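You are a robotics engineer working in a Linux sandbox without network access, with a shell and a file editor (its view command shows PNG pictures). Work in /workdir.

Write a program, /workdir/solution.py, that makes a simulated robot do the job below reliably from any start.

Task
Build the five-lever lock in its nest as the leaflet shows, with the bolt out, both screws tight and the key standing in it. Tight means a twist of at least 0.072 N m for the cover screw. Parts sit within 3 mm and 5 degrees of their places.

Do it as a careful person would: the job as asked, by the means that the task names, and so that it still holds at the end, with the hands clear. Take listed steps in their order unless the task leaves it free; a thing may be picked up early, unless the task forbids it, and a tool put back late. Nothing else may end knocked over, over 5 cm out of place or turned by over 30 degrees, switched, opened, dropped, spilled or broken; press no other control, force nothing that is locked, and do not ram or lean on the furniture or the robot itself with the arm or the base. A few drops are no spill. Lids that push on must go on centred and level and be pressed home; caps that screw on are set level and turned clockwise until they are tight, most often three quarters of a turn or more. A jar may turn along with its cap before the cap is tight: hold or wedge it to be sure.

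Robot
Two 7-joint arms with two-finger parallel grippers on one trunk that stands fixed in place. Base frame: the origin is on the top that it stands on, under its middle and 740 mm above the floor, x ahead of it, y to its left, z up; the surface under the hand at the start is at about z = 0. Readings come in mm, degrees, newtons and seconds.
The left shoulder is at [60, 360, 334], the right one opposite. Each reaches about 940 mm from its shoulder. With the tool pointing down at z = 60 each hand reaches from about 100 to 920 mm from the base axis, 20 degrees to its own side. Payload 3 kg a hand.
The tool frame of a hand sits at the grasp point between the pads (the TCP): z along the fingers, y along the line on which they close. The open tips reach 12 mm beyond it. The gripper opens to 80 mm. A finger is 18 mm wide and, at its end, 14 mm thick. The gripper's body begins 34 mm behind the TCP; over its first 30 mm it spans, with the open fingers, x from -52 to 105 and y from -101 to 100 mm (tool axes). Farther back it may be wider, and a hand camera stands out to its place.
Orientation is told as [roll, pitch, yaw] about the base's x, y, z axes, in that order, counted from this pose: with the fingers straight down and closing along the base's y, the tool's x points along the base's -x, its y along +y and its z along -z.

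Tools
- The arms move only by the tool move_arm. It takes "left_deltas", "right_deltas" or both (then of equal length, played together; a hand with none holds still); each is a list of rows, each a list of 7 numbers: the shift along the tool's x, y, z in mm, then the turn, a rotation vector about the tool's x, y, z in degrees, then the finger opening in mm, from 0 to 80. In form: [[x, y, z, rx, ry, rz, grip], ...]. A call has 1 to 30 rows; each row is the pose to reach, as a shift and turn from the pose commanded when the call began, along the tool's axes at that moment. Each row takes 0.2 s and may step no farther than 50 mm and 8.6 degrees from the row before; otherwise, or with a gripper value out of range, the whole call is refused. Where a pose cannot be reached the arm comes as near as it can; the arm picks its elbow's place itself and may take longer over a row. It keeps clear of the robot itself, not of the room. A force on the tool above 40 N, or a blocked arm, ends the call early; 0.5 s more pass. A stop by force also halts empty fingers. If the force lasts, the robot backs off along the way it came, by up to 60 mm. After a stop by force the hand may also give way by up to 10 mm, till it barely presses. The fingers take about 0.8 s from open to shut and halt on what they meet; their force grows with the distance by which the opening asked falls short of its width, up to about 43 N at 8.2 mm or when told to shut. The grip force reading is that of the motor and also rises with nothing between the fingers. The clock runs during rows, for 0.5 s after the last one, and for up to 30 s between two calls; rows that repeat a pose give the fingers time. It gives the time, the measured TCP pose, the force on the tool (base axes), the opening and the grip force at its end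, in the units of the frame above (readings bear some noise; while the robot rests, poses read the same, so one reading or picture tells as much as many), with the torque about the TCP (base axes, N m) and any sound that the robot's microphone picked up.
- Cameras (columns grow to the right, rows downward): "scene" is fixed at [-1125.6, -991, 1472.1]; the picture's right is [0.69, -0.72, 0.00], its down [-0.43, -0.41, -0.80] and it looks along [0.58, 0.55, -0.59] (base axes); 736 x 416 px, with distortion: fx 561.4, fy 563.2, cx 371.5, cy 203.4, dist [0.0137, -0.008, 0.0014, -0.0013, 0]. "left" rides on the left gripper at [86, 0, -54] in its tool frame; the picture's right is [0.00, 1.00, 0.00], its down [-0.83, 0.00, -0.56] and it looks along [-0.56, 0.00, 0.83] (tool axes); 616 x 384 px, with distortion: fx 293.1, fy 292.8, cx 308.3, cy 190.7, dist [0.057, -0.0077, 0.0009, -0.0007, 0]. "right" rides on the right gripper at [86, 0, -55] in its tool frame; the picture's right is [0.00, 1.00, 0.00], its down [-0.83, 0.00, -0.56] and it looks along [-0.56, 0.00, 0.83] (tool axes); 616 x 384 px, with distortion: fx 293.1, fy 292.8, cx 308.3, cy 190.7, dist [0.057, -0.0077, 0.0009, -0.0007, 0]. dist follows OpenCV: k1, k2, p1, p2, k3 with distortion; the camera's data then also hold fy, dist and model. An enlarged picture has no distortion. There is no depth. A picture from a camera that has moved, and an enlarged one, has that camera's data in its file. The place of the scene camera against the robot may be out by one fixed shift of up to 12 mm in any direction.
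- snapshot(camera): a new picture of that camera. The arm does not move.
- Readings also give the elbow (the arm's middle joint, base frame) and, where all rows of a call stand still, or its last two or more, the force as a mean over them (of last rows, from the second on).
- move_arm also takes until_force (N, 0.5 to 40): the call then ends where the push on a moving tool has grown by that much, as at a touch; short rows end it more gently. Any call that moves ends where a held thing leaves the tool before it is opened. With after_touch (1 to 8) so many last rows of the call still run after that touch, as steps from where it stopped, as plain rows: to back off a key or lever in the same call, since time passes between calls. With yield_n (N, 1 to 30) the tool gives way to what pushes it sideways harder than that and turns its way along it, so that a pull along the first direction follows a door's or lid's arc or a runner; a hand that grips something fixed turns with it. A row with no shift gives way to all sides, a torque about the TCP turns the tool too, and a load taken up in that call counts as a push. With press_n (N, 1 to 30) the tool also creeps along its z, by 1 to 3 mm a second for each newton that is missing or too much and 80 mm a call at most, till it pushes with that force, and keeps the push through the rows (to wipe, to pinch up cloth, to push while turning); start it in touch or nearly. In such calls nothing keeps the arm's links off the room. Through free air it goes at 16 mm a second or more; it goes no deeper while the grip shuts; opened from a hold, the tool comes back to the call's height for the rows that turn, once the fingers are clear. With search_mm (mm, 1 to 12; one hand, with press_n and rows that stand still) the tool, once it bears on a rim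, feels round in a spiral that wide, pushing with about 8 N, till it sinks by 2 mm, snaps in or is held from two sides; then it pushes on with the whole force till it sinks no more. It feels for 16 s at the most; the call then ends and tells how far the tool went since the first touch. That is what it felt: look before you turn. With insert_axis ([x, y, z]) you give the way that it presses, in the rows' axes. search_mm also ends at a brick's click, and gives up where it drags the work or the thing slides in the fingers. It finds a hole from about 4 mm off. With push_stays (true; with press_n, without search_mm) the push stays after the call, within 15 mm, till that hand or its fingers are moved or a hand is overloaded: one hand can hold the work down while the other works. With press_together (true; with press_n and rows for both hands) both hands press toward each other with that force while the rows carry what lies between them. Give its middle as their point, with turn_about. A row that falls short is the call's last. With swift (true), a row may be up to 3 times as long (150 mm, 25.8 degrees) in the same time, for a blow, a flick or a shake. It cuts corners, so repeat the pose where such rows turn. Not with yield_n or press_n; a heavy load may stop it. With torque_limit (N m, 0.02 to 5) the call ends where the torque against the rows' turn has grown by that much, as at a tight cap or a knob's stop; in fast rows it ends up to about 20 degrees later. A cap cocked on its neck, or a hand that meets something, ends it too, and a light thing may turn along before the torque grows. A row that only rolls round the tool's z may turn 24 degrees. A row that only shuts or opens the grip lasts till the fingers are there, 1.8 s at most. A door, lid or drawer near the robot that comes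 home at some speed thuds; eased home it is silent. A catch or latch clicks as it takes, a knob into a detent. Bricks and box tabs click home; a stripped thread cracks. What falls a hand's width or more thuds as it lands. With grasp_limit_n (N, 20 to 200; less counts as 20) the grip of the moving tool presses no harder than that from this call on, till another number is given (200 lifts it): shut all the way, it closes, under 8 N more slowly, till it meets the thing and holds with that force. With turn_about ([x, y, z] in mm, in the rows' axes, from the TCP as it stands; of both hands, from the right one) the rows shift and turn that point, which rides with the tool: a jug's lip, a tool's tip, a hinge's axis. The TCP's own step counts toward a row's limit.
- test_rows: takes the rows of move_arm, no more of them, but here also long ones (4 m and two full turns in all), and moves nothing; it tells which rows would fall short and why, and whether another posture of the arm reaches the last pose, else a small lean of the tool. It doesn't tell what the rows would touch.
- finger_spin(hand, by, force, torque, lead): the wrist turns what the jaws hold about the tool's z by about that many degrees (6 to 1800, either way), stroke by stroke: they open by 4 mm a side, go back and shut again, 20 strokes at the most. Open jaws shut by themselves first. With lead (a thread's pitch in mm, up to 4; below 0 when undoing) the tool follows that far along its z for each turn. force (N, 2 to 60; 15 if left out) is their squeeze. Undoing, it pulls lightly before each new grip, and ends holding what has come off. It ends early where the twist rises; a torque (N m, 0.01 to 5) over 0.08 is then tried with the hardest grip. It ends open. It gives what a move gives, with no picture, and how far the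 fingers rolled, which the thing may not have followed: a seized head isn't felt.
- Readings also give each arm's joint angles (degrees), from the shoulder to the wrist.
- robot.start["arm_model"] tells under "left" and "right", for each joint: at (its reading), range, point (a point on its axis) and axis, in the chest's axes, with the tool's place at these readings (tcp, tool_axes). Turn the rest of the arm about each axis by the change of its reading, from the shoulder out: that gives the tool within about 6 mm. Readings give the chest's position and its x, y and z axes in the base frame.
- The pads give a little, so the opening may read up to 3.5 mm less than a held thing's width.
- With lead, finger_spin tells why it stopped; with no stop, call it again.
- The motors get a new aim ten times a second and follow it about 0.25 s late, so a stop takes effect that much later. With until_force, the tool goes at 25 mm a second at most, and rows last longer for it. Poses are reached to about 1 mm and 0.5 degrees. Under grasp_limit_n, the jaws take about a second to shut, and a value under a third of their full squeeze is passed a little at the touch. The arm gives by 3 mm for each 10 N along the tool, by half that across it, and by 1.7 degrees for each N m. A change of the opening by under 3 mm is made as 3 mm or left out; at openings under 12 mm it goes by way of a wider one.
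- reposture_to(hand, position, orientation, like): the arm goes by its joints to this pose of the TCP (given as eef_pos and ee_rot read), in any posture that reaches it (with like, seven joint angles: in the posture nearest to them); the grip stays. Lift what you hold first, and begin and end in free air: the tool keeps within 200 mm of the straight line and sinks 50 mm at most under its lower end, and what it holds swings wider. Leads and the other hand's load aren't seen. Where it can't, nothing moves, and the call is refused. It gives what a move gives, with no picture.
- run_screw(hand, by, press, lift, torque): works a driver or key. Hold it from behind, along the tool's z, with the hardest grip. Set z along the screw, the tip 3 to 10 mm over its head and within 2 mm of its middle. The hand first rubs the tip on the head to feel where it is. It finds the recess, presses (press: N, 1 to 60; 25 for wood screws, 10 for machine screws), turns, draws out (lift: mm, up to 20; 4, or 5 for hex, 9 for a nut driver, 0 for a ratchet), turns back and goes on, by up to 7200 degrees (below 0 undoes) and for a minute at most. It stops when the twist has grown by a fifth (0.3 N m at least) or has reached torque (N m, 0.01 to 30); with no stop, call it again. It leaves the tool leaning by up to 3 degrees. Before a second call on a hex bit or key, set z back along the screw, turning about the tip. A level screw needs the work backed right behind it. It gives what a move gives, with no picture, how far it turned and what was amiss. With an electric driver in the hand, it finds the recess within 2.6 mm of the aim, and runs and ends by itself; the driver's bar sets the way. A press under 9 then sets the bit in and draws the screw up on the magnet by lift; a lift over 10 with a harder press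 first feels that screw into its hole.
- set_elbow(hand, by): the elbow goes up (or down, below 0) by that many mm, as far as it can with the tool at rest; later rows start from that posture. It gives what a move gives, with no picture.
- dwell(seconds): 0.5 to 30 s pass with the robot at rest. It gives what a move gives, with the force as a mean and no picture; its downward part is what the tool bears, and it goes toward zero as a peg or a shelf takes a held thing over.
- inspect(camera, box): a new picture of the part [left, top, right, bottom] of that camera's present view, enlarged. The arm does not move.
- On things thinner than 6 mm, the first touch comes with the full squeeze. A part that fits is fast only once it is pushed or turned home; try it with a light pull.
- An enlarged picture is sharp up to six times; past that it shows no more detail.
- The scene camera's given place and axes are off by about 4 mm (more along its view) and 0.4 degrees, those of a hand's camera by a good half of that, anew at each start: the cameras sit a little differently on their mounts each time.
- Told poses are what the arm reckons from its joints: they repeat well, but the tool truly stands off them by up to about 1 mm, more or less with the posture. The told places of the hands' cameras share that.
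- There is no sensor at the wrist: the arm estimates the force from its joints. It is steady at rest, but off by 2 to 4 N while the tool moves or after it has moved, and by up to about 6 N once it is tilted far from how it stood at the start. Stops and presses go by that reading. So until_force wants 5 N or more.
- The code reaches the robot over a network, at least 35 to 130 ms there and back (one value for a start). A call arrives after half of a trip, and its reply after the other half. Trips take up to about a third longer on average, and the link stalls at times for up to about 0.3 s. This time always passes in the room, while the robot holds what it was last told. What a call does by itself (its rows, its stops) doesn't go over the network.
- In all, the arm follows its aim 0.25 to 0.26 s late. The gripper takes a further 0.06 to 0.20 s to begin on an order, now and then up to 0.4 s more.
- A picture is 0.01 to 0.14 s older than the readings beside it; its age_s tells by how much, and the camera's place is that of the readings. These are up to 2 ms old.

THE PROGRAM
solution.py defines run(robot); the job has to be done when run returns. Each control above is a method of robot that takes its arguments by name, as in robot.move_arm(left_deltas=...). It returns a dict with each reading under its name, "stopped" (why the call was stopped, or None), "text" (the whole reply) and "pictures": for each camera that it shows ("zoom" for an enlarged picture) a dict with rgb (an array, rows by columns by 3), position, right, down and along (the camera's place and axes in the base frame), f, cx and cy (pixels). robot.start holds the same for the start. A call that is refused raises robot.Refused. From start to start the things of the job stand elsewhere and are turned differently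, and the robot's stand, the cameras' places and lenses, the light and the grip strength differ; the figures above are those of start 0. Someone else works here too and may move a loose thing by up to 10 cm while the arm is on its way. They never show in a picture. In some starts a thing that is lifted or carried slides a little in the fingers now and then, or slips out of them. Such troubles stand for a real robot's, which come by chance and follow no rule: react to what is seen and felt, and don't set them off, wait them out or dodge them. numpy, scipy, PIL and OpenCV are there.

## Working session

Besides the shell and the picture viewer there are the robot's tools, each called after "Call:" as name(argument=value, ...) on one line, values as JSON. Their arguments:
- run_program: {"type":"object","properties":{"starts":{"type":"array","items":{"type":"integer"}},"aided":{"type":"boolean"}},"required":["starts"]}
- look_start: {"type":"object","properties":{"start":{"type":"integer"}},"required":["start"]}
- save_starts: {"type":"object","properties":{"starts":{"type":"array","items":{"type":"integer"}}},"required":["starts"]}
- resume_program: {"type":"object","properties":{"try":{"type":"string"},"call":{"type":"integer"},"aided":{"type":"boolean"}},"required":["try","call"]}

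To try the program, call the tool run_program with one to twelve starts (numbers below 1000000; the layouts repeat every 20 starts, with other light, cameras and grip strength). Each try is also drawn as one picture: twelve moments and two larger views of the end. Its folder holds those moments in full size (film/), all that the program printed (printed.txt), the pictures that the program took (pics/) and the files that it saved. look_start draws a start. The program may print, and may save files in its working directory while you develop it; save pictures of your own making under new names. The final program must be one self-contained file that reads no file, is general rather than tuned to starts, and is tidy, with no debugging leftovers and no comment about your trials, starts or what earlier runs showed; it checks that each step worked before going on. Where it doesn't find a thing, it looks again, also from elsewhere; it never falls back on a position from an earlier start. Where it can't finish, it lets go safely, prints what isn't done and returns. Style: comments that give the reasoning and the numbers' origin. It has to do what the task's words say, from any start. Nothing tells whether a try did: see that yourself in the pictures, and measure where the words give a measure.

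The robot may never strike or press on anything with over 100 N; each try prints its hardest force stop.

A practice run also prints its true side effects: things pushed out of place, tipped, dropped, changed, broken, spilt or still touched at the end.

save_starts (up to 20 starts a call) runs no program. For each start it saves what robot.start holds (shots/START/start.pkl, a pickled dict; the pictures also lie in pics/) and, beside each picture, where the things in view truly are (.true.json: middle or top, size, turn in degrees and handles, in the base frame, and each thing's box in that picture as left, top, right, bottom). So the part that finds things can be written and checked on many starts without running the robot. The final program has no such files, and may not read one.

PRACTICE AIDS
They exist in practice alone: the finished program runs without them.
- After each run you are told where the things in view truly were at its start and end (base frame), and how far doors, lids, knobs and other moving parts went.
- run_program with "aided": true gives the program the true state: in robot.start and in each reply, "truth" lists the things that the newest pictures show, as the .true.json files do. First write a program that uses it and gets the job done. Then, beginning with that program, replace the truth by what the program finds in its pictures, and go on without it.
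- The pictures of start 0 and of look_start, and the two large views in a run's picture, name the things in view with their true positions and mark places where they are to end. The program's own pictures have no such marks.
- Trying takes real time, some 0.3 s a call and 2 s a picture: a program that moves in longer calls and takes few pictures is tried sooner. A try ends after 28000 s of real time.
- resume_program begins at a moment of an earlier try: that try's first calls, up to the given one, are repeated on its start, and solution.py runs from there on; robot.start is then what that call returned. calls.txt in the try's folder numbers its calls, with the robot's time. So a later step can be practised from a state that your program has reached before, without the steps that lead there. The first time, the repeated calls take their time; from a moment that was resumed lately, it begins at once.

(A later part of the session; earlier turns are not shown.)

```bash
cd /workdir; cat src/70_job.py | head -330
```

```text
# ----------------------------------------------------------------------------------------------
# The job
# ----------------------------------------------------------------------------------------------

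Plan = collections.namedtuple('Plan', 'hand hold sign pitch goal cost')
TRIES = 30  # for each step; most mishaps take one to four of them


class Job(Workplace):
    def __init__(self, robot):
        super().__init__(robot)
        self.tried = collections.Counter()  # a cost on what has been tried before, so that the next try differs
        self.misses = 0  # grasps in a row that failed
        # Both screws are started before either is tightened, so that the cover can still give way to the second.
        self.todo = [('put in', part) for part in self.parts]
        self.todo[-1:-1] = [('tighten', screw) for screw in self.screws]

    # -- planning a grasp

    def opening_for(self, plan, part, G):
        """The widest opening that leaves the fingers room at G, and that room."""
        high = raised(G, part.sink + 1.8)  # the tips may stop on what the part lies on
        shut = self.room.clearance(plan.hand.body(high, plan.hold.width), part) + 1  # no wall between pad and part
        options = []
        for more in (14, 9) if plan.hold.skew else (14, 9, 5, 3):
            opening = max(plan.hold.width + more, 14)
            room = min(shut, self.room.clearance(plan.hand.body(high, opening), part)) if shut > 0 else shut
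            if room > 0 and part.shape.distance(apply(inv(part.pose) @ high, hand_skin(round(opening))[:, :3])).min() < 0.2:
                room = -1  # another piece of the part itself is in the way
            if room > 0 and any(self.takes_too(other, G, opening) for other in self.beneath(part)):
                room = -1
            options.append((min(room, 2) + more / 14, opening, room))
        return max(options)[1:]

    @staticmethod
    def takes_too(other, G, opening):
        """Whether the jaws would also shut on this lever under the one at G; not if a fingertip comes down on it."""
        pad, aside = apply(G, PAD[PAD[:, 1] == 0]), np.arange(-opening / 2 - 14, opening / 2 + 14)
        tips = pad[pad[:, 2] < pad[:, 2].min() + 0.5].mean(0) + aside[:, None] * G[:3, 1]
        on = np.abs(aside[other.shape.distance(apply(inv(other.pose), tips)) < 1])
        return len(on) > 0 and on.max() < opening / 2 + 2.5

    def hover(self, part, G):
        """The pose over G at which the fingertips are 20 mm above the part."""
        return raised(G, apply(part.pose, part.shape.points)[:, 2].max() - apply(G, PAD)[:, 2].min() + 20)

    def first_look(self, hand, part, hover, opening):
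        """A pose beside the hover, for a second line of sight that the fingers don't block."""
        ahead, aside = np.cross(hover[:3, 1], Z), hover[:3, 1]
        points = apply(part.pose, part.shape.points[::7])

        def cost(T):
            a, b = ((U @ hand.mount)[:3, 3] - part.middle() for U in (T, hover))
            parallax = math.degrees(math.atan2(np.linalg.norm(np.cross(a, b)), a @ b))
            return (hand.strain(T) - 10 * hand.sees(T, points, opening) + max(0, 10 - parallax)
                    + max(0, 12 - self.room.clearance(hand.body(T, opening))))

        steps_aside = (45 * ahead, 40 * aside, -40 * aside, -35 * ahead, 20 * ahead + 30 * aside, 20 * ahead - 30 * aside, 30 * Z)
        return min((shift(*(step + (0, 0, 15))) @ hover for step in steps_aside), key=cost)

    def entry(self, part, goal):
        """How far above the goal a carried part arrives: 6 mm over all that stands round it."""
        top = RIM if self.in_lock(goal) else 0
        return max(top + 6 - apply(goal, part.shape.points)[:, 2].min(), part.entry + 3 if self.in_lock(goal) else 0)

    def plans(self, part, goals):
        """All ways to bring the part to one of the goals (pose, cost) in a single grasp, the best first."""
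        queue, count = [], itertools.count()
        for (rank, hold), sign, (order, pitch) in itertools.product(enumerate(part.holds), (1, -1), enumerate(part.pitches)):
            if abs((part.pose[:3, :3] @ hold.axis)[2]) > 0.55 or abs(pitch) > hold.steepest:
                continue
            G = grasp(part, hold, sign, pitch)
            for hand in self.hands:
                cost = 1.5 * rank + 0.3 * order + hand.strain(G) + apart(hand.aim, G)[0] / 1000
                cost += self.crowding(hand, G) + self.tried[part, hand, hold, sign]
                queue.append((cost, next(count), Plan(hand, hold, sign, pitch, None, None), G, None))
        heapq.heapify(queue)
        # Clearance takes time to work out, so each part of the cost is added only when a plan comes up.
        while queue and queue[0][0] < math.inf:
            cost, _, plan, G, P = heapq.heappop(queue)
            hand = plan.hand
            if plan.cost is not None:
                yield plan, G, P
                continue
            room = self.opening_for(plan, part, G)[1] if P is None else self.room_at_goal(plan, part, P)
            cost += max(0, 3 - room)
            if room > 0.3 and P is not None:
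                heapq.heappush(queue, (cost, next(count), plan._replace(cost=cost), G, P))
            elif room > 0.3:
                for goal, extra in goals:
                    P = goal @ inv(part.pose) @ grasp(part, plan.hold, plan.sign, plan.pitch, shut=True)
                    leaning = lean(P @ DOWN)
                    if abs(P[2, 1]) < 0.5 and leaning < (62 if self.in_lock(goal) else 78):
                        extra += hand.strain(P) + abs(hand.polar(P)[3] - hand.polar(G)[3]) / 200 + max(0, leaning - 50) / 10
                        heapq.heappush(queue, (cost + extra, next(count), plan._replace(goal=goal), G, P))

    def room_at_goal(self, plan, part, P):
        """The room round the hand once it has let go; the pads give by 1 mm in all, and they may just touch."""
        opening = plan.hold.width - 1 + part.slack
        return self.room.clearance(plan.hand.body(raised(P, part.let_go + 0.5), opening, loaded=False), part) + 1

    def plan(self, part, goals):
        """The best plan that the controller agrees with."""
        barred = set()
        for plan, G, P in itertools.islice((way for way in self.plans(part, goals) if way[0][:4] not in barred), 24):
            hand, opening = plan.hand, self.opening_for(plan, part, G)[0]
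            log('  plan', part.name, plan.hand.side, 'hold', plan.hold.point, 'pitch', plan.pitch, 'yaw', round(heading(G @ DOWN)), '->', round(heading(P @ DOWN)), 'lean', round(lean(P @ DOWN)), 'cost %.1f' % plan.cost, 'room %.1f %.1f' % (self.opening_for(plan, part, G)[1], self.room_at_goal(plan, part, P)), '' if self.in_lock(plan.goal) else to_six(plan.goal))  #DEV
            route = [self.first_look(hand, part, self.hover(part, G), opening), *self.route(plan, part, G)]
            if self.reaches(hand, route, opening):
                return plan
            if not self.reaches(hand, route[:3], opening):
                barred.add(plan[:4])
        return None

    def route(self, plan, part, G):
        """The tool's rough way from above the grasp G to the goal."""
        hover, P = self.hover(part, G), plan.goal @ inv(part.pose) @ G
        return [hover, G, *plan.hand.arc_way(hover, raised(P, self.entry(part, plan.goal)), 0, 80), P]

    def cost_from(self, part, T, goals):
        """What the best plan would cost if the part lay at T."""
        pose, part.pose = part.pose, T
        cost = next((plan.cost for plan, _, _ in self.plans(part, goals)), 30)
        part.pose = pose
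        return cost

    def spare_place(self, part):
        """The middle of the nearest patch of bench with room for the part and the fingers."""
        ring = np.array([(x, y, 1) for r in (0.5, 1) for x, y in arc(0, 0, r * (part.shape.ball[1] + 25), n=16)])

        def worth(place):
            # The hand's body reaches 110 mm to the sides, and only the tall things come up to it.
            room = min(thing.shape.distance(apply(inv(thing.pose), place + ring)).min() - 90 * (thing in self.tall)
                       for thing in self.room.things if thing.pose is not None and thing is not part)
            return min(room, 30) - np.linalg.norm(place - part.middle()) / 30

        return max((np.array([x, y, 0.0]) for x in range(160, 461, 30) for y in range(-330, 331, 30)), key=worth)

    def spare_goals(self, part, flats, onward):
        """Ways to put the part down on the bench, each with the cost of taking it on from there to the onward goals."""
        place, goals = self.spare_place(part), []
        for flat, yaw in itertools.product(flats, range(0, 360, 30)):
            spot = frame(place) @ turn(rz=yaw) @ shift(*-apply(flat, part.shape.ball[0])[:2])
            cost = self.cost_from(part, spot @ flat, onward)
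            goals += [(spot @ T, cost + tilt / 20) for T, tilt in part.set_downs(flat)]
        return goals

    # -- moving a part

    def pick(self, part, plan):
        hand, hold = plan.hand, plan.hold

        def aim():
            G = grasp(part, hold, plan.sign, plan.pitch)
            opening, room = self.opening_for(plan, part, G)
            if room < 0 or hand.strain(G) == math.inf:
                raise Trouble('the %s needs another grasp' % part.name)
            return G, opening

        G, opening = aim()
        self.travel(hand, self.first_look(hand, part, self.hover(part, G), opening), opening)
        self.limber(hand, self.route(plan, part, G))
        part.sure = False
        fit = self.closer(hand, part, [part.pose], 14, (3, 3, 1.5, 1.5, 1.5, 5), 180 if part in self.screws else 10)
        if fit is None or fit.quality < SEEN:
            raise Trouble('the %s is not where it was' % part.name)
        turned = apart(part.pose, part.tidied(fit.pose))[1] > 20
        part.pose, part.sure = part.tidied(fit.pose), True
        if turned:
            raise Trouble('the %s lies another way round' % part.name)
        hand.go(self.hover(part, aim()[0]))
        part.sure = False
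        fit = self.stereo(hand, part, fit)
        if fit is None:
            raise Trouble('the %s is not where it was' % part.name)
        self.accept(part, fit)
        G, opening = aim()
        hover = self.hover(part, G)
        hand.move(hover, openings=opening)
        hand.settle(raised(G, min(12, hover[2, 3] - G[2, 3] - 18)), min(0.9, (opening - hold.width) / 7))
        part.sure = False
        enough = max(part.sink + 2, hold.below - 2.5)  # the tips may stop on what it lies on, or hold it less deep
        short = hand.lower(G[2, 3], 3, enough)
        if short > enough:
            raise Trouble('the fingers met something above the %s' % part.name)
        if hand.reply['stopped']:
            hand.rise(0.3)
        # Shutting centres the part and squares it to the pads.
        held = inv(hand.pose) @ part.pose
        point, axis = apply(held, hold.point), held[:3, :3] @ hold.axis * plan.sign
        square = frame(point * (1, 0, 1), Rotation.align_vectors([Y], [axis])[0].as_matrix()) @ frame(-point)
        hand.grip(0, grasp_limit_n=part.squeeze)
        show(hand, '  grip short %.1f off %s' % (short, (inv(G) @ hand.pose)[:3, 3]))  #DEV
        if not -3.5 < hand.gap - hold.width < 1.5 or hand.gap < 1:
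            raise Trouble('the fingers did not shut on the %s' % part.name)
        hand.part, hand.held, hand.took, hand.grip_width = part, square @ held, hand.pose, hand.gap
        hand.rise(hover[2, 3] - G[2, 3] - 5, 10)

    def measure(self, hand, hold):
        """See how the part sits in the fingers now."""
        part, shape = hand.part, hand.part.shape
        view = hand.look(apply(hand.pose @ hand.held, shape.points), 6)
        guess, screens = view.tool @ hand.held, self.room.screens(part)
        point = apply(guess, hold.point)
        x, _, z = apply(inv(view.tool), point) - hand.mount[:3, 3]
        about = frame(point, view.tool[:3, :3]) @ turn(ry=math.degrees(math.atan2(x, z)))  # z along the line of sight
        # One picture tells distance poorly, so that is kept from before the grasp unless the part has slid.
        fit = refine([view], shape, guess, (1, 0.5, 0.1, 1.5, 3, 1.5), screens=screens, about=about)
        guesses = [about @ shift(z=dz) @ turn(ry=a) @ inv(about) @ guess for dz in {0, -part.doubt, part.doubt}
                   for a in (0, -4, 4, -8, 8, -14, 14, -22, 22)]
        guesses += [guess @ frame(hold.point) @ turn(*(a * axis)) @ inv(frame(hold.point))
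                    for axis in part.rolls for a in range(-30, 31, 3)]
        peaks = scan(view, shape, guesses, 8, max(part.cell / 3, 1 / view.scale(point)), 4, plane=about)
        slid = best(refine([view], shape, T, (2, 0.5, 0.1 + 0.7 * part.doubt, 2, 5, 2), screens=screens, about=about) for _, T in peaks)
        if slid.quality > fit.quality + 0.06:
            fit = slid
        keep(view, part.name + ' held', fit, screens, 'change %s slid q %.2f %s' % (to_six(inv(about) @ fit.pose @ inv(guess) @ about), slid.quality, to_six(inv(about) @ slid.pose @ inv(guess) @ about)))  #DEV
        if fit.quality < 0.4:
            raise Trouble('the %s is not seen in the fingers' % part.name)
        hand.held = inv(view.tool) @ fit.pose

    def arrive(self, hand, part, goal):
        """Bring the part over its place in the lock, measuring the case on the way; return the corrected goal.

        It takes two views to tell the distance, and from straight above the cover would hide the whole case.
        """
        arrival, wide = raised(goal @ inv(hand.held), self.entry(part, goal)), 85 if part is self.cover else 40
        sides = sorted((raised(arrival @ shift(y=y), 15) for y in (-wide, wide)), key=lambda T: apart(hand.aim, T)[0])
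        sides = [T for T in sides if hand.strain(T) < math.inf and self.room.clearance(hand.body(T, hand.gap), part) > 5]
        *firsts, last = sides if sides and part is self.cover else sides[:1] + [arrival]
        views = []
        for T in firsts:
            self.travel(hand, T)
            views.append(self.case_view(hand))
        self.travel(hand, last)
        goal = self.refit_case(hand, *views) @ goal
        if last is not arrival:
            self.travel(hand, raised(goal @ inv(hand.held), self.entry(part, goal)))
        return goal

    def put_down(self, part, plan):
        hand = plan.hand
        P = plan.goal @ inv(hand.held)
        self.travel(hand, raised(P, self.entry(part, plan.goal)))
        self.measure(hand, plan.hold)
        with contextlib.suppress(Trouble):  # a part that has slid too far to be set down level is let go as it is
            P = self.tool_for(plan, part, plan.goal)
        hand.settle(raised(P, 4), 2)
        hand.lower(P[2, 3] - 2)

    def put_in(self, part, plan):
        hand, goal = plan.hand, plan.goal
        for enough in (1.3, 1.3, 2.2):  # the last time, the look afterwards has to decide
            goal = self.arrive(hand, part, goal)
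            self.measure(hand, plan.hold)
            P = self.tool_for(plan, part, goal)
            hand.settle(raised(P, part.entry), 0.45)
            P = raised(P, part.let_go)
            if self.peck(hand, P) if part in self.screws else self.seat(hand, P, 0 if part.let_go else 1) < enough:
                return
            hand.rise(P[2, 3] + self.entry(part, goal) - hand.aim[2, 3], 5)
        raise Trouble('the %s does not go into its place' % part.name)

    def tool_for(self, plan, part, goal):
        """The tool's pose that brings the part, as it sits in the fingers now, to the goal; the hand goes over it."""
        hand = plan.hand
        P = part.nearest_goal(goal, hand.pose @ hand.held) @ inv(hand.held)
        if self.room_at_goal(plan, part, P) < -1.5:
            raise Trouble('the %s has slid too far in the fingers' % part.name)
        arrival = raised(P, self.entry(part, goal))
        if apart(hand.aim, arrival)[0] > 3 or apart(hand.aim, arrival)[1] > 2:
            hand.go(arrival, 10)
        return P

    def seat(self, hand, P, beyond):
        """Bring the tool down to P, feeling round for the way if the load catches; return how far it fell short."""
        if hand.lower(P[2, 3] - beyond, enough=1.3 + beyond) > 1.3 + beyond:
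            log('  seat caught', (hand.pose - P)[:3, 3])  #DEV
            hand.feel_in()
        miss = (P - hand.pose)[:3, 3]
        log('  seat off', -miss)  #DEV
        if miss[2] > -1.3 and np.hypot(*miss[:2]) > 2:  # feeling round has dragged it along
            hand.move(shift(*miss[:2], 1) @ hand.aim, 2)
        return -miss[2]

    def peck(self, hand, P):
        """A screw that is dragged tips over in the fingers, so its hole is found by pecking; return whether it is in.

        The hole catches the tip from 1 mm off.  Most pecks lie along the line of sight, which is least
        sure.  On the cover the tip stops 3 to 4.5 mm short; in the hole it goes on till a fingertip
        meets the cover, and the screw drops the rest of the way once it is let go.
        """
        ahead, aside, highest = np.cross(P[:3, 1], Z), P[:3, 1], 0
        for a, b in ((0, 0), (1.5, 0), (-1.5, 0), (3, 0), (-3, 0), (0.7, 1.2), (0.7, -1.2), (-0.7, 1.2), (-0.7, -1.2), (4.5, 0), (-4.5, 0)):
            if highest:
                hand.rise(P[2, 3] + 6.5 - hand.pose[2, 3])
                hand.settle(raised(shift(*(a * ahead + b * aside)) @ P, 6.5), 0.4)
            short = hand.lower(P[2, 3] - 1, enough=2) - 1
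            log('  peck', (a, b), 'off', (hand.pose - P)[:3, 3])  #DEV
            if short < np.clip(highest - 1, 2.6, 3.2):
                return True
            highest = max(highest, short)
        return False

    def release(self, hand):
        """Let go, and rise till the fingertips are 25 mm above the part."""
        part, hand.part = hand.part, None
        part.pose, part.sure = hand.pose @ hand.held, False
        hand.grip(max(hand.gap + part.slack, 14))
        hand.rise(apply(part.pose, part.shape.points)[:, 2].max() - apply(hand.pose, PAD)[:, 2].min() + 25, 10)

    def confirm(self, hand, part):
        """Look whether the part that was just let go lies in its place."""
        goal = part.resting(self.case.pose)
        fit = self.closer(hand, part, [goal, raised(goal, 3)], 3, (1, 1, 1, 1.5, 1.5, 3), 5)
        if fit and fit.quality > SEEN:
            log('  placed', part.name, 'off', to_six(inv(goal) @ fit.pose))  #DEV
            part.pose = fit.pose
            part.sure = part.is_home(self.case.pose, fit.pose)
        if not part.sure:
            raise Trouble('the %s does not look seated' % part.name)

    def shift_aside(self, part):
        """Put the part down in the open, the right way up if there is room to swing it, or else as it lies."""
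        goals = self.spare_goals(part, part.flats, part.goals(self.case.pose))
        lying = max(part.rests, key=lambda rest: rest[2, :3] @ part.pose[2, :3])
        plan = self.misses < 3 and (self.plan(part, goals) or self.plan(part, self.spare_goals(part, [lying], goals)))
        if not plan:
            self.drag(part, goals)
        else:
```

```bash
cd /workdir; tail -n +331 src/70_job.py
```

```text
            self.carry(part, plan)
            part.sure = any(part.pose[2, :3] @ flat[2, :3] > 0.99 for flat in part.rests)

    def ways_out(self, part, goals):
        """Level shifts along which the part can slide, those first after which it is easiest to take to a goal."""
        def room(T):
            return self.room.clearance(padded(apply(T, part.shape.points), 0), part)

        start, ways = raised(part.pose, 1.2), []
        up = part.pose[:3, :3] @ max((rest[2, :3] for rest in part.rests), key=lambda up: up @ part.pose[2, :3])
        for angle in range(0, 360, 30):
            way, cost = turn(rz=angle)[:3, 0], 30
            slope = np.clip(-up @ way, 0, 0.4)  # it rides up what it leans on
            ways.append((cost + 3 * self.tried[part, angle] + 5, angle, 12 * way))  # where it can't slide, it may turn
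            for length in range(3, 55, 3):
                T = shift(*(length * way + min(length * slope, 6) * Z)) @ start
                if room(T) < min(room(start), 0) - 0.3:
                    break
                if length in (6, 12, 21, 36, 54):
                    for _ in range(3):  # it drops off the edge of what it lies on
                        T = raised(T, -max(room(T), 0))
                    cost = 0.3 * cost + 0.7 * self.cost_from(part, T, goals)  # it may get only part of the way
                    ways.append((cost + 3 * self.tried[part, angle] - length / 100, angle, length * way))
        return [way[1:] for way in sorted(ways, key=lambda way: way[0])]

    def presses(self, part):
        """Hands, their poses and openings with a fingertip on the part's top, near its middle; the best first.

        With the jaws wide open, one fingertip reaches into places that the hand as a whole can't get over.
        """
        points = apply(part.pose, part.shape.points)
        top, options = points[np.argmax(points[:, 2] - 0.3 * np.hypot(*(points - part.middle())[:, :2].T))], []
        for pitch, ahead in ((0, 0), (0, -5), (0, 5), (25, 0), (38, 0), (46, 0)):
            tool = tool_pose((0, 0, 0), pitch=pitch)
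            pad = apply(tool, PAD[PAD[:, 1] == 0])
            tool = frame(-pad[pad[:, 2] < pad[:, 2].min() + 0.1].mean(0)) @ tool
            for hand, yaw, aside in itertools.product(self.hands, range(0, 360, 15 if pitch else 30), (0, -7, 7, -46, 46)):
                T = frame(top) @ turn(rz=yaw) @ shift(ahead, aside) @ tool
                cost = hand.strain(T) + self.crowding(hand, T) + pitch / 20 + abs(ahead) / 15 + bool(aside) / 2
                options.append((cost + apart(hand.aim, T)[0] / 1000, hand, T, 80 if abs(aside) > 7 else 0))
        clear = ((hand, T, opening) for cost, hand, T, opening in sorted(options, key=lambda option: option[0])
                 if cost < 10 and self.room.clearance(hand.body(raised(T, 1.2), opening), part) > 1)
        return list(itertools.islice(clear, 30))

    def drags(self, part, goals):
        """The ways (hand, pose, opening, angle, step) to drag a part that the controller agrees with, the best first."""
        presses = dict(enumerate(self.presses(part)))
        for angle, step in self.ways_out(part, goals):
            for i, (hand, T, opening) in list(presses.items()):
                track = (shift(*(share * step + 1.2 * Z)) @ T for share in (1, 0.7, 0.4))
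                if all(self.room.clearance(hand.body(U, opening), part) > 1 for U in track):
                    if self.reaches(hand, [self.hover(part, T), T, shift(*step) @ T], opening):
                        yield hand, T, opening, angle, step
                    del presses[i]

    def drag(self, part, goals):
        """Press a fingertip on a part that can't be grasped where it lies, and draw it to where it can."""
        self.misses, part.sure = 0, False
        choice = next(self.drags(part, goals), None)
        if choice is None:
            raise Trouble('no hand can grasp the %s' % part.name)
        hand, T, opening, angle, step = choice
        log('  drag', part.name, hand.side, step, 'from', T[:3, 3], 'yaw', round(heading(T @ DOWN)), 'lean', round(lean(T @ DOWN)), opening)  #DEV
        self.tried[part, angle] += 1
        above = self.hover(part, T)
        self.travel(hand, above, opening)
        hand.settle(raised(T, 8), 0.7)
        if hand.lower(T[2, 3] - 4, enough=7) < 7:
            show(hand, '  pressed')  #DEV
            pressed = raised(hand.pose, -1.5)  # the arm gives by 1.5 mm for 5 N
            hand.play([pressed, *steps(pressed, shift(*step) @ pressed, 4)], until_force=18)
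            show(hand, '  dragged')  #DEV
        hand.rise(above[2, 3] - hand.aim[2, 3], 10)

    def carry(self, part, plan):
        self.tried[part, plan.hand, plan.hold, plan.sign] += 0.7
        self.misses += 1
        self.pick(part, plan)
        self.misses = 0
        practice_drop(self, part, plan)  #DEV
        (self.put_in if self.in_lock(plan.goal) else self.put_down)(part, plan)
        self.release(plan.hand)

    def recover(self):
        """Get the hands empty and clear after a mishap."""
        for hand in self.hands:
            try:
                if hand.part:
                    self.travel(hand, raised(hand.took, 35))
                    hand.lower(hand.took[2, 3] - 2, 4)
            except Trouble as trouble:
                print(trouble)
            if hand.part:
                self.release(hand)
            elif hand.pose[2, 3] < 110:
                if hand.opening < hand.gap + 2:
                    hand.grip(max(hand.gap + 6, 14))
                hand.move(raised(hand.aim, 45), 10)

    def bring(self, part):
        """Take the part into the lock, or else to where it is easier to grasp."""
        burden = self.lying_on(part)
        plan = not burden and self.misses < 3 and self.plan(part, part.goals(self.case.pose))
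        if burden and not burden.sure:
            self.locate(burden)
        elif not plan:
            self.shift_aside(burden or part)
        else:
            self.carry(part, plan)
            self.confirm(plan.hand, part)

    def build_in(self, part, task):
        for _ in range(TRIES):
            try:
                for hand in self.hands:
                    self.unwind(hand)
                if not part.sure:
                    self.locate(part)
                if not part.is_home(self.case.pose, part.pose):
                    self.bring(part)
                if part.is_home(self.case.pose, part.pose):
                    if task == 'tighten':
                        self.tighten(part)
                    return
            except Trouble as trouble:
                print(trouble)
                self.recover()
                if part.pose is None:
                    break
        raise Trouble('could not %s the %s' % (task, part.name))

    def lying_on(self, part):
        """A screw that lies on this part, if there is one."""
        for screw in self.screws:
            if screw is not part and screw.pose is not None and screw not in self.done:
                below = apply(inv(part.pose), [np.r_[screw.middle()[:2], part.pose[2, 3] + 1]])
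                if part.shape.distance(below)[0] < 1:
                    return screw
        return None

    # -- the screws

    def head_view(self, hand, screw, above):
        """Fit the head of a standing screw from the pose above; return its height over the cover and the picture."""
        hand.settle(above, 1)
        self.refit_case(hand)
        hole = self.case.pose @ screw.hole
        view = hand.look([apply(hole, (0, 0, 4))], 12)
        screens = self.room.screens(*self.screws)
        fit = best(refine([view], HEAD, raised(hole, z), (0.3, 0.3, 1.5, 1, 1, 0.1), (0.8, 0.5, 0.35, 0.3), screens)
                   for z in range(8))
        keep(view, 'head', fit, screens, 'off %s' % to_six(inv(hole) @ fit.pose))  #DEV
        if fit.quality < SEEN:
            screw.sure = False
            raise Trouble('%s is not seen in its hole' % screw.name)
        screw.pose = fit.pose
        return (inv(hole) @ fit.pose)[2, 3], view

    def turning_hand(self, screw):
        """A hand, its pose at the start of a stroke, and the longest stroke (degrees) that it has room for."""
        options = []
        for hand, yaw, swing in itertools.product(self.hands, range(-180, 180, 15), (167, 119, 71)):
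            # The fingertips stay 1.6 mm above the cover, and so have 1.4 mm of the seated head's side.
            poses = [tool_pose(apply(self.case.pose @ screw.hole, (0, 0, 13.6)), yaw=yaw - a) for a in np.linspace(0, swing, 6)]
            twists = [hand.polar(T)[3] for T in poses]
            if np.ptp(twists) < 180:
                cost = max(map(hand.strain, poses)) + (167 - swing) / 40 + abs(np.mean(twists) + 45) / 200
                options.append((cost + apart(hand.aim, poses[0])[0] / 500, hand, poses, swing))
        for cost, hand, poses, swing in sorted(options, key=lambda option: option[0]):
            if (cost < math.inf and all(self.room.clearance(hand.body(raised(T, 6), 18), screw) > 5 for T in poses)
                    and self.reaches(hand, [raised(poses[0], 35), *poses], 18)):
                log('  tighten', hand.side, 'yaw', heading(poses[0] @ DOWN), 'swing', swing, 'cost', cost)  #DEV
                return hand, poses[0], swing
        raise Trouble('no hand can turn %s' % screw.name)

    def tighten(self, screw):
        """Turn a standing screw home with the fingers."""
        hand, start, swing = self.turning_hand(screw)
        above = raised(start, 35)
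        self.travel(hand, above, 18)
        height, view = self.head_view(hand, screw, above)
        start = frame(apply(screw.pose, (0, 0, 13.6 - height)), start[:3, :3])
        stalls = 0
        while stalls < 4:
            # M5 has a pitch of 0.8 mm.  Once the screw is tight, the pads just slip on its head.
            start = self.strokes(hand, start, swing, math.ceil(np.clip(height / 0.8 * 360 + 150, 1, 1400) / swing), 3.5)
            before, (height, view) = height, self.head_view(hand, screw, above)
            if height < 1.2:
                first = self.recess(view, screw)
                self.strokes(hand, start, 45, 1, 0)
                height, view = self.head_view(hand, screw, above)
                likeness = cv2.matchTemplate(self.recess(view, screw), first[12:-12, 12:-12], cv2.TM_CCOEFF_NORMED).max()
                log('  likeness %.2f' % likeness)  #DEV
                keep_image('recess', np.hstack([first, self.recess(view, screw)]))  #DEV
                if likeness > 0.9:
                    return
            stalls += height > before - 0.5
        raise Trouble('%s does not go in' % screw.name)

    def strokes(self, hand, start, swing, count, grip):
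        """Shut on a head, turn clockwise, open and turn back, so many times; return the start, centred on the head."""
        hand.settle(raised(start, 8), 1)
        hand.settle(start, 0.5)
        centre, n, limit = hand.aim, math.ceil(swing / 23.9), 200 if grip else 28
        offset = start @ inv(centre)
        for _ in range(count):
            turned = [centre @ turn(rz=swing * i / n) @ shift(z=0.4 * i / n) for i in range(n + 1)]
            done = hand.play(turned, grip, grasp_limit_n=limit)
            show(hand, '  stroke')  #DEV
            if not done or not 5.5 < hand.gap < 10.5:
                raise Trouble('the fingers lost the head of the screw')
            # A head that is gripped off centre pulls the tool aside, by twice that much after half a turn.
            pull = shift(*0.4 * (hand.pose - turned[-1])[:2, 3])
            hand.aim, centre = turned[-1], pull @ centre
            hand.play([hand.aim] + [pull @ T for T in turned[::-1]], 16)
        return offset @ centre

    @staticmethod
    def recess(view, screw):
        """The top of the head as seen from straight above, 10 px a mm."""
        x, y = np.mgrid[-4.2:4.21:0.1, -4.2:4.21:0.1]
        return view.colours(view.project(apply(screw.pose, (0, 0, 4.2)) + np.dstack([x, y, 0 * x]))).mean(2)

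    # -- all of it

    def run(self):
        self.survey()
        while self.todo:
            task, part = self.todo[0]
            if skipped(part): self.todo.pop(0); continue  #DEV
            log('=====', task, part.name, 't', self.left.robot_time())  #DEV
            checkpoint(self, part.name)  #DEV
            if practice(self, part, task): continue  #DEV
            self.build_in(part, task)
            self.done.add(part)
            if part is self.cover:  # from here on, case and cover are seen as one, and nothing under the cover
                self.case.shape, self.bolt.shape = SHUT_CASE, BOLT_HEAD
                self.room.things = [thing for thing in self.room.things if thing not in (*self.levers, self.curtain, part)]
            print('done: %s the %s' % (task, part.name))
            self.todo.pop(0)
        self.last_look()

    def last_look(self):
        """From well above, so that the hands end clear, check that the bolt is still out."""
        for hand in self.hands:
            self.unwind(hand)
        hand = self.vantage(self.case.middle(), 230)
        if hand:
            self.refit_case(hand)
            goal = self.bolt.resting(self.case.pose)
            fit = self.closer(hand, self.bolt, [goal], 8, (3, 3, 0.1, 0.2, 0.2, 2), 2)
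            if fit.quality < SEEN or apart(goal, fit.pose)[0] > 3:
                self.todo.append(('throw out', self.bolt))
                raise Trouble('the bolt is not out')


def run(robot):
    job = Job(robot)
    try:
        job.run()
    except Trouble as trouble:
        print(trouble)
        job.recover()
        print('not done:', ', '.join('%s the %s' % (task, part.name) for task, part in job.todo))
```

```bash
cd /workdir; cat src/40_room.py
```

```text
# ----------------------------------------------------------------------------------------------
# The things on the bench, how the parts are held, and how much room there is
# ----------------------------------------------------------------------------------------------

class Thing:
    """cell is the grid (mm) on which it is searched for; rests are the ways it can lie, the usual one first."""

    def __init__(self, name, shape, cell=3.0, rests=(np.eye(4),), pose=None):
        self.name, self.shape, self.cell, self.rests, self.pose = name, shape, cell, rests, pose

    def middle(self):
        return apply(self.pose, self.shape.ball[0])

    def matches(self, view, T):
        return True

    def likeness(self, view, T):
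        return view.agreement(self.shape, T)

    def fit(self, views, T, spread, screens):
        return refine(views, self.shape, T, spread, screens=screens, about=frame(apply(T, self.shape.ball[0])))


@dataclasses.dataclass(eq=False)
class Hold:
    """The pads close along the axis on the point; they reach so far below it, and the part's faces so far above it."""
    point: tuple
    axis: np.ndarray
    width: float
    below: float
    above: float
    skew: float = 0  # the jaws may stand askew by this angle, for shutting them swings a light part round
    steepest: float = 90  # the most that the tool may lean


class Part(Thing):
    """A thing to build in.  place is given in the case's frame; it is lined up entry mm above that."""
    pitches = (20, 10, 30, 0, 40, -10, 46, -20, -30)  # best first: the camera sees more from higher up
    squeeze = 200  # N, the hardest grip
    sink = -0.6  # how far the fingertips may reach below its underside
    let_go = 0.0  # how far above its place it is released
    slack = 6  # how much the jaws open for that
    doubt = 4  # how far it may be seen to have slid along the camera's line of sight
    rolls = ()  # where it is round, it can roll between the pads about these axes of its own
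    wobble = 0.25  # the sine of a tilt that level jaws still square up
    tip = 22  # from how steep a tilt it still falls flat when it is let go on the bench
    loose = (1.8, 1.6, 3, 4)  # how far off its place it may seem: sideways, in height, tilted and turned

    def __init__(self, name, shape, cell, rests, holds, place, entry):
        super().__init__(name, shape, cell, rests)
        self.holds, self.place, self.entry = holds, place, entry
        self.flats = rests[:1]  # the ways in which it is put down on the bench
        self.sure = False  # whether its pose is good enough to plan a grasp

    def goals(self, case):
        return [(case @ self.place, 0)]

    def nearest_goal(self, goal, T):
        """Of the goals that are as good as this one, the one nearest to the pose T."""
        return goal

    def resting(self, case):
        """Where it comes to lie once it is let go in its place."""
        return case @ self.place

    def tidied(self, T):
        """Of the poses that look alike, the one that the holds are meant for."""
        return T

    def is_home(self, case, T):
        """Within the task's 3 mm and 5 degrees; a part that hangs on a rim is 2.4 mm or more too high."""
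        off = to_six(inv(self.resting(case)) @ T)
        return (np.abs([np.hypot(*off[:2]), off[2], np.hypot(*off[3:5]), off[5]]) < self.loose).all()

    def set_downs(self, flat):
        """Poses on the bench from which it falls into this one, each with its tilt.

        Near the bench the tool can swing through only 80 degrees, too few to right a part that has toppled.
        """
        if self.pose[2, :3] @ flat[2, :3] > 0.7:
            return [(flat, 0)]
        about = frame(self.shape.ball[0])
        tilted = [(flat @ about @ turn(*(a * hold.axis)) @ inv(about), abs(a))
                  for hold in self.holds for a in np.multiply((-0.5, 0.5, -1, 1), self.tip)]
        return [(flat, 0)] + [(raised(T, -apply(T, self.shape.points)[:, 2].min()), a) for T, a in tilted]


class Lever(Part):
    sink = 1.8  # its edges are only 2 mm high
    wobble = 0
    slack = 4  # the case's wall stands right behind one finger
    tip = 74
    loose = (2.0, 2.8, 3.5, 5)  # one that hangs on a pin is 5.7 mm or more too high
    # Colour of each dot against the brass round it: logarithms of the ratios in red, green and blue.
    DOTS = {'red': (-0.14, -1.01, -0.39), 'green': (-1.28, -0.25, -0.14), 'white': (-0.02, 0.16, 0.82),
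            'blue': (-1.27, -0.65, 0.76), 'black': (-1.26, -1.08, -0.37)}

    def __init__(self, colour, level):
        belly = CUTS[colour][0]
        holds = [Hold((-47, 0, 1), Y, 24, 2.8, 1), Hold((-32, -belly / 2, 1), Y, 24 + belly, 2.8, 1), Hold((-23, 0, 1), X, 62, 2.8, 1)]
        # The pack starts on the bolt's 2.9 mm tail and grows by 2.3 mm a lever; the pivot ends at z = 30.
        z = FLOOR + 3 + 2.3 * level
        super().__init__(colour + ' lever', LEVERS[colour], 1.3, [np.eye(4), shift(z=2) @ turn(rx=180)], holds,
                         shift(*PIVOT, z) @ turn(rz=1.5), 32 - z)  # turned a little, to make room at the wall
        self.colour = colour
        self.let_go = max(2.5, 18.5 - z)  # on both pins by then, and the fingers' shanks still clear the rim

    def resting(self, case):
        return case @ frame(self.place[:3, 3])

    def matches(self, view, T):
        if lean(T) > 90:
            return True
        dot = [(x, y, 2) for r in (1.5, 3, 4.5) for x, y in arc(*DOT, r, n=12)]
        brass = [(x, y, 2) for x in np.linspace(-52, -26, 12) for y in (-9, 9)]
        dot, brass = (np.median(view.colours(view.project(apply(T, P))[None])[0], 0) + 5 for P in (dot, brass))
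        off = np.log(dot / brass) - np.array(list(self.DOTS.values()))
        off -= 0.6 * off.mean(1, keepdims=True)  # brass shines, so its brightness tells less than its hue
        return list(self.DOTS)[np.linalg.norm(off, axis=1).argmin()] == self.colour


class Curtain(Part):
    rolls = (Z,)

    def tidied(self, T):
        return T @ shift(z=18.5) @ turn(ry=180) if lean(T) > 100 else T  # both ends are alike


class Screw(Part):
    """It is taken by the head with the tool leaning one way, and stands upright once the tool leans the other."""
    pitches = (50, 45, 40, -30, -25, 15, 0, 28, -15)
    squeeze = 20
    let_go = 0.1
    doubt = 0  # it is too small for that
    tip = 50

    def __init__(self, name, boss):
        holds = [Hold((0, 0, 1.5), turn(rz=a)[:3, 1], 9.2, 4, 1.5) for a in (0, 90, 45, 135)]
        holds += [Hold((0, 0, 1.5), Y, 9.2, 4, 1.5, skew) for skew in (-22, 22)]
        # End to end, along a wall.  A leaning pad bears with its corner only, so then it has to be centred.
        holds += [Hold((0, y, -3.7), turn(ry=13)[:3, 2], 16.9, 4, 1.5, 0, 90 if abs(y) < 3 else 10) for y in (0, -2, 2, -5.5, 5.5)]
        # Lying, it rests on its head's rim and its tip.  Its place here is only the start of the
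        # thread: the tip 4 mm into the hole.
        super().__init__(name, SCREW, 0.7, [shift(z=4.5) @ turn(ry=77), shift(z=4.2) @ turn(ry=180)], holds,
                         shift(*boss, RIM + 8), 6.5)
        self.hole = shift(*boss, RIM)

    def likeness(self, view, T):
        return view.agreement(SCREW, T) + 2 * hue_match(view, SCREW, T)[0]

    def fit(self, views, T, spread, screens):
        """By its edges, or by its hue and then only the nearest edges, whichever fits better."""
        fits = [super().fit(views, T, spread, screens)]
        if len(views) == 1:
            about = frame(apply(T, SCREW.ball[0]))
            turned = [about @ turn(rz=a + b) @ inv(about) @ T for a in (0, -5, 5, -10, 10) for b in (0, 180)]
            T = max((hue_match(views[0], SCREW, U, 3) for U in turned), key=lambda match: match[0])[1]
        fits.append(refine(views, SCREW, T, np.minimum(spread, (0.15, 0.15, 0.3, 3, 3, 1)), (0.5, 0.4, 0.3), screens,
                           frame(apply(T, SCREW.ball[0]))))
        for fit in fits:
            hue = np.mean([hue_match(view, SCREW, fit.pose)[0] for view in views])
            fit.edge, fit.hue = fit.quality, hue  #DEV
            fit.quality, fit.merit = max(fit.quality, (fit.quality + hue) / 2), (fit.merit + 4 * hue) / 3
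        return best(fits)

    def goals(self, case):
        return [(case @ self.place @ turn(rz=a), 0) for a in range(0, 360, 30)]

    def nearest_goal(self, goal, T):
        return goal @ turn(rz=heading(inv(goal) @ T))

    def resting(self, case):
        return raised(case @ self.hole, 5)  # on the first turn of the thread

    def tidied(self, T):
        x, y = -T[2, :2] if 15 < lean(T) < 165 else T[0, :2]
        return T @ turn(rz=math.degrees(math.atan2(y, x)))

    def is_home(self, case, T):
        x, y, z = (inv(case @ self.hole) @ T)[:3, 3]
        return np.hypot(x, y) < 1.8 and -1.5 < z < 8 and lean(T) < 10


class Key(Part):
    """It is taken by the bow's rim, so that the camera sees its face and not just its edge."""
    pitches = (0, 10, 20, -10, 30, 40, -20, 46, -30)
    rolls = (X,)
    loose = (2.0, 3.0, 4, 5)  # one that stands on the curtain or the levers is 5 mm or more too high

    def __init__(self):
        super().__init__('key', KEY, 1.2, [np.eye(4), shift(z=3) @ turn(ry=90), shift(z=3) @ turn(ry=-90)],
                         [Hold((0, 0, 63.1), turn(rx=a)[:3, 1], 26, 6, 6) for a in (0, 28, -28)], shift(*KEYHOLE, FLOOR), 36)
        self.flats = self.rests[1:]

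    def is_home(self, case, T):
        """The bit doesn't show once it is in, but it goes in only the right way round."""
        return super().is_home(case, T) or super().is_home(case, T @ turn(rz=180))


def lock_parts():
    """The loose parts in the leaflet's order, steps 2 to 11."""
    bolt = Part('bolt', BOLT, 2.0, [np.eye(4), shift(z=13) @ turn(rx=90), shift(z=13) @ turn(rx=-90)],
                # By the heavy head; the tips stay 6.5 mm up, clear of the tail and of the nest's brackets.
                # Where the head lies too near the robot, the stump will do.
                [Hold((-39.35, 0, 12), X, 35.3, 5.5, 6), Hold((-53.5, 0, 12), Y, 26, 5.5, 6), Hold((-29, 0, 12), Y, 26, 5.5, 6),
                 Hold((4.2, 0, 10), X, 4, 5.5, 5), Hold((4.2, 0, 10), Y, 4, 5.5, 5)],
                shift(-14.9, 12, FLOOR), 23.5)  # thrown out: the pivot stands in the slot's inner end
    levers = [Lever(colour, level) for level, colour in enumerate(LEVERS)]
    toppled = [shift(z=7.5) @ turn(ry=90) @ turn(rz=a) for a in (-15, 195, 90, -90)]
    holds = [Hold((0, 0, 12.5), X, 15, 6, 6), Hold((0, -1.95, 12.5), Y, 18.9, 6, 6)]
    holds += [Hold((1.3 * side, -2.1, 12.5), turn(rz=15 * side)[:3, 1], 19.7, 6, 6) for side in (-1, 1)]  # level once it has toppled
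    holds += [Hold((0, -2, 9.25), Z, 18.5, 6, 6)]
    curtain = Curtain('curtain', CURTAIN, 1.0, [np.eye(4), *toppled], holds, shift(*KEYHOLE, FLOOR), 5)
    cover = Part('cover', COVER, 2.5, [np.eye(4)],  # by the escutcheon
                 [Hold((1, -23, 9), X, 16.8, 5.4, 5.3), Hold((1, -23, 9), Y, 24.9, 5.4, 5.3)], shift(z=BOSS_TOP), 5)
    screws = [Screw('screw %d' % (i + 1), boss) for i, boss in enumerate(BOSSES)]
    return bolt, levers, curtain, cover, screws, Key()


def skin(*ranges, step):
    """Points on the faces of a box."""
    P = np.stack(np.meshgrid(*(np.linspace(a, b, 1 + math.ceil((b - a) / step)) for a, b in ranges)), -1).reshape(-1, 3)
    return P[((P == P.min(0)) | (P == P.max(0))).any(1)]


def padded(points, room):
    return np.c_[points, np.full(len(points), room)]


PAD = skin((-9, 9), (0, 14.5), (-5.7, 12), step=2.3)  # a fingertip, with y counted from its gripping face


@functools.lru_cache(maxsize=None)
def hand_skin(opening):
    """Points on the hand in the tool's frame, each with the room that it should keep."""
    shank = skin((-9.5, 9.5), (8, 15), (-36, -5.7), step=4)
    shank[:, 1] += (-5.7 - shank[:, 2]) / 30 * (14 + 11 * (shank[:, 1] - 8) / 7)
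    finger = np.r_[padded(PAD, 0), padded(shank, 1.5)] + (0, opening / 2, 0, 0)
    camera = skin((24, 109), (-25, 25), (-90, -49), step=8)
    camera[:, 2] = np.minimum(camera[:, 2], np.interp(camera[:, 0], (95, 109), (-49, -68)))
    body = np.r_[skin((-24, 24), (-102, 102), (-100, -34), step=8), skin((-52.5, -30), (-16, 16), (-80, -45), step=8), camera]
    wrist = [(x, y, z) for z in range(-260, -100, 15) for x, y in arc(0, 0, 50 if z > -150 else 62)]
    return np.r_[finger, finger * (1, -1, 1, 1), padded(body, 2), padded(wrist, 8)]


def moved(T, points):
    """Apply a pose to padded points."""
    return np.c_[apply(T, points[:, :3]), points[:, 3]]


def grasp(part, hold, sign, pitch, shut=False):
    """The tool's pose for this hold, leaning by pitch about the line on which the jaws close.

    Once they are shut, the part has turned square to them.
    """
    y = part.pose[:3, :3] @ hold.axis * sign
    x = np.cross(y, Z) / np.linalg.norm(np.cross(y, Z))
    y = y if shut or abs(y[2]) > part.wobble else np.cross(Z, x)
    axes = np.c_[x, y, np.cross(x, y)]
    point = apply(part.pose, hold.point)
    below = min(hold.below, ((point - apply(part.pose, part.shape.points)) @ axes[:, 2]).max() + part.sink)
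    tool = tool_pose((0, 0, 0), pitch=pitch)
    face = apply(tool, PAD[PAD[:, 1] == 0])
    lowest = face[:, 2].min()
    middle = face[face[:, 2] < lowest + below + hold.above, 0].mean()  # of the pads' share that bears
    return frame(point, turn(rz=0 if shut else hold.skew)[:3, :3] @ axes) @ shift(-middle, 0, -below - lowest) @ tool


class Room:
    def __init__(self, things, corner=None):
        self.things, self.corner = things, corner  # the corner's x and y point into the two walls

    def screens(self, *without):
        return [(thing.shape, thing.pose) for thing in self.things if thing.pose is not None and thing not in without]

    def first_hit(self, top, bottom, *without):
        """Where the line from a point down to another on the bench first meets something."""
        line = np.linspace(top, bottom, 2 + int(abs(top[2]) / 0.3))
        inside = [shape.distance(apply(inv(T), line)) <= 0 for shape, T in self.screens(*without)
                  if np.linalg.norm(apply(T, shape.ball[0]) - top) < shape.ball[1] + math.dist(top, bottom)]
        return line[np.any([*inside, line[:, 2] == bottom[2]], 0).argmax()]

    def gap_under(self, part, pose):
        """How far the part would float at this pose over what lies under its middle."""
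        x, y, z = apply(pose, part.shape.ball[0])
        return apply(pose, part.shape.points)[:, 2].min() - self.first_hit((x, y, max(z + 3, 1)), (x, y, 0), part)[2]

    def to_walls(self, points):
        return math.inf if self.corner is None else -(apply(inv(self.corner), points[:, :3])[:, :2] + points[:, 3:]).max()

    def clearance(self, points, *without):
        """The least room (mm, up to 30) between padded points and the walls, the bench or anything on it."""
        least = min(30.0, (points[:, 2] - points[:, 3]).min(), self.to_walls(points))
        for shape, T in self.screens(*without):
            middle, radius = shape.ball
            near = points[np.linalg.norm(points[:, :3] - apply(T, middle), axis=1) - points[:, 3] < radius + least]
            if len(near):
                least = min(least, (shape.distance(apply(inv(T), near[:, :3])) - near[:, 3]).min())
        return least
```

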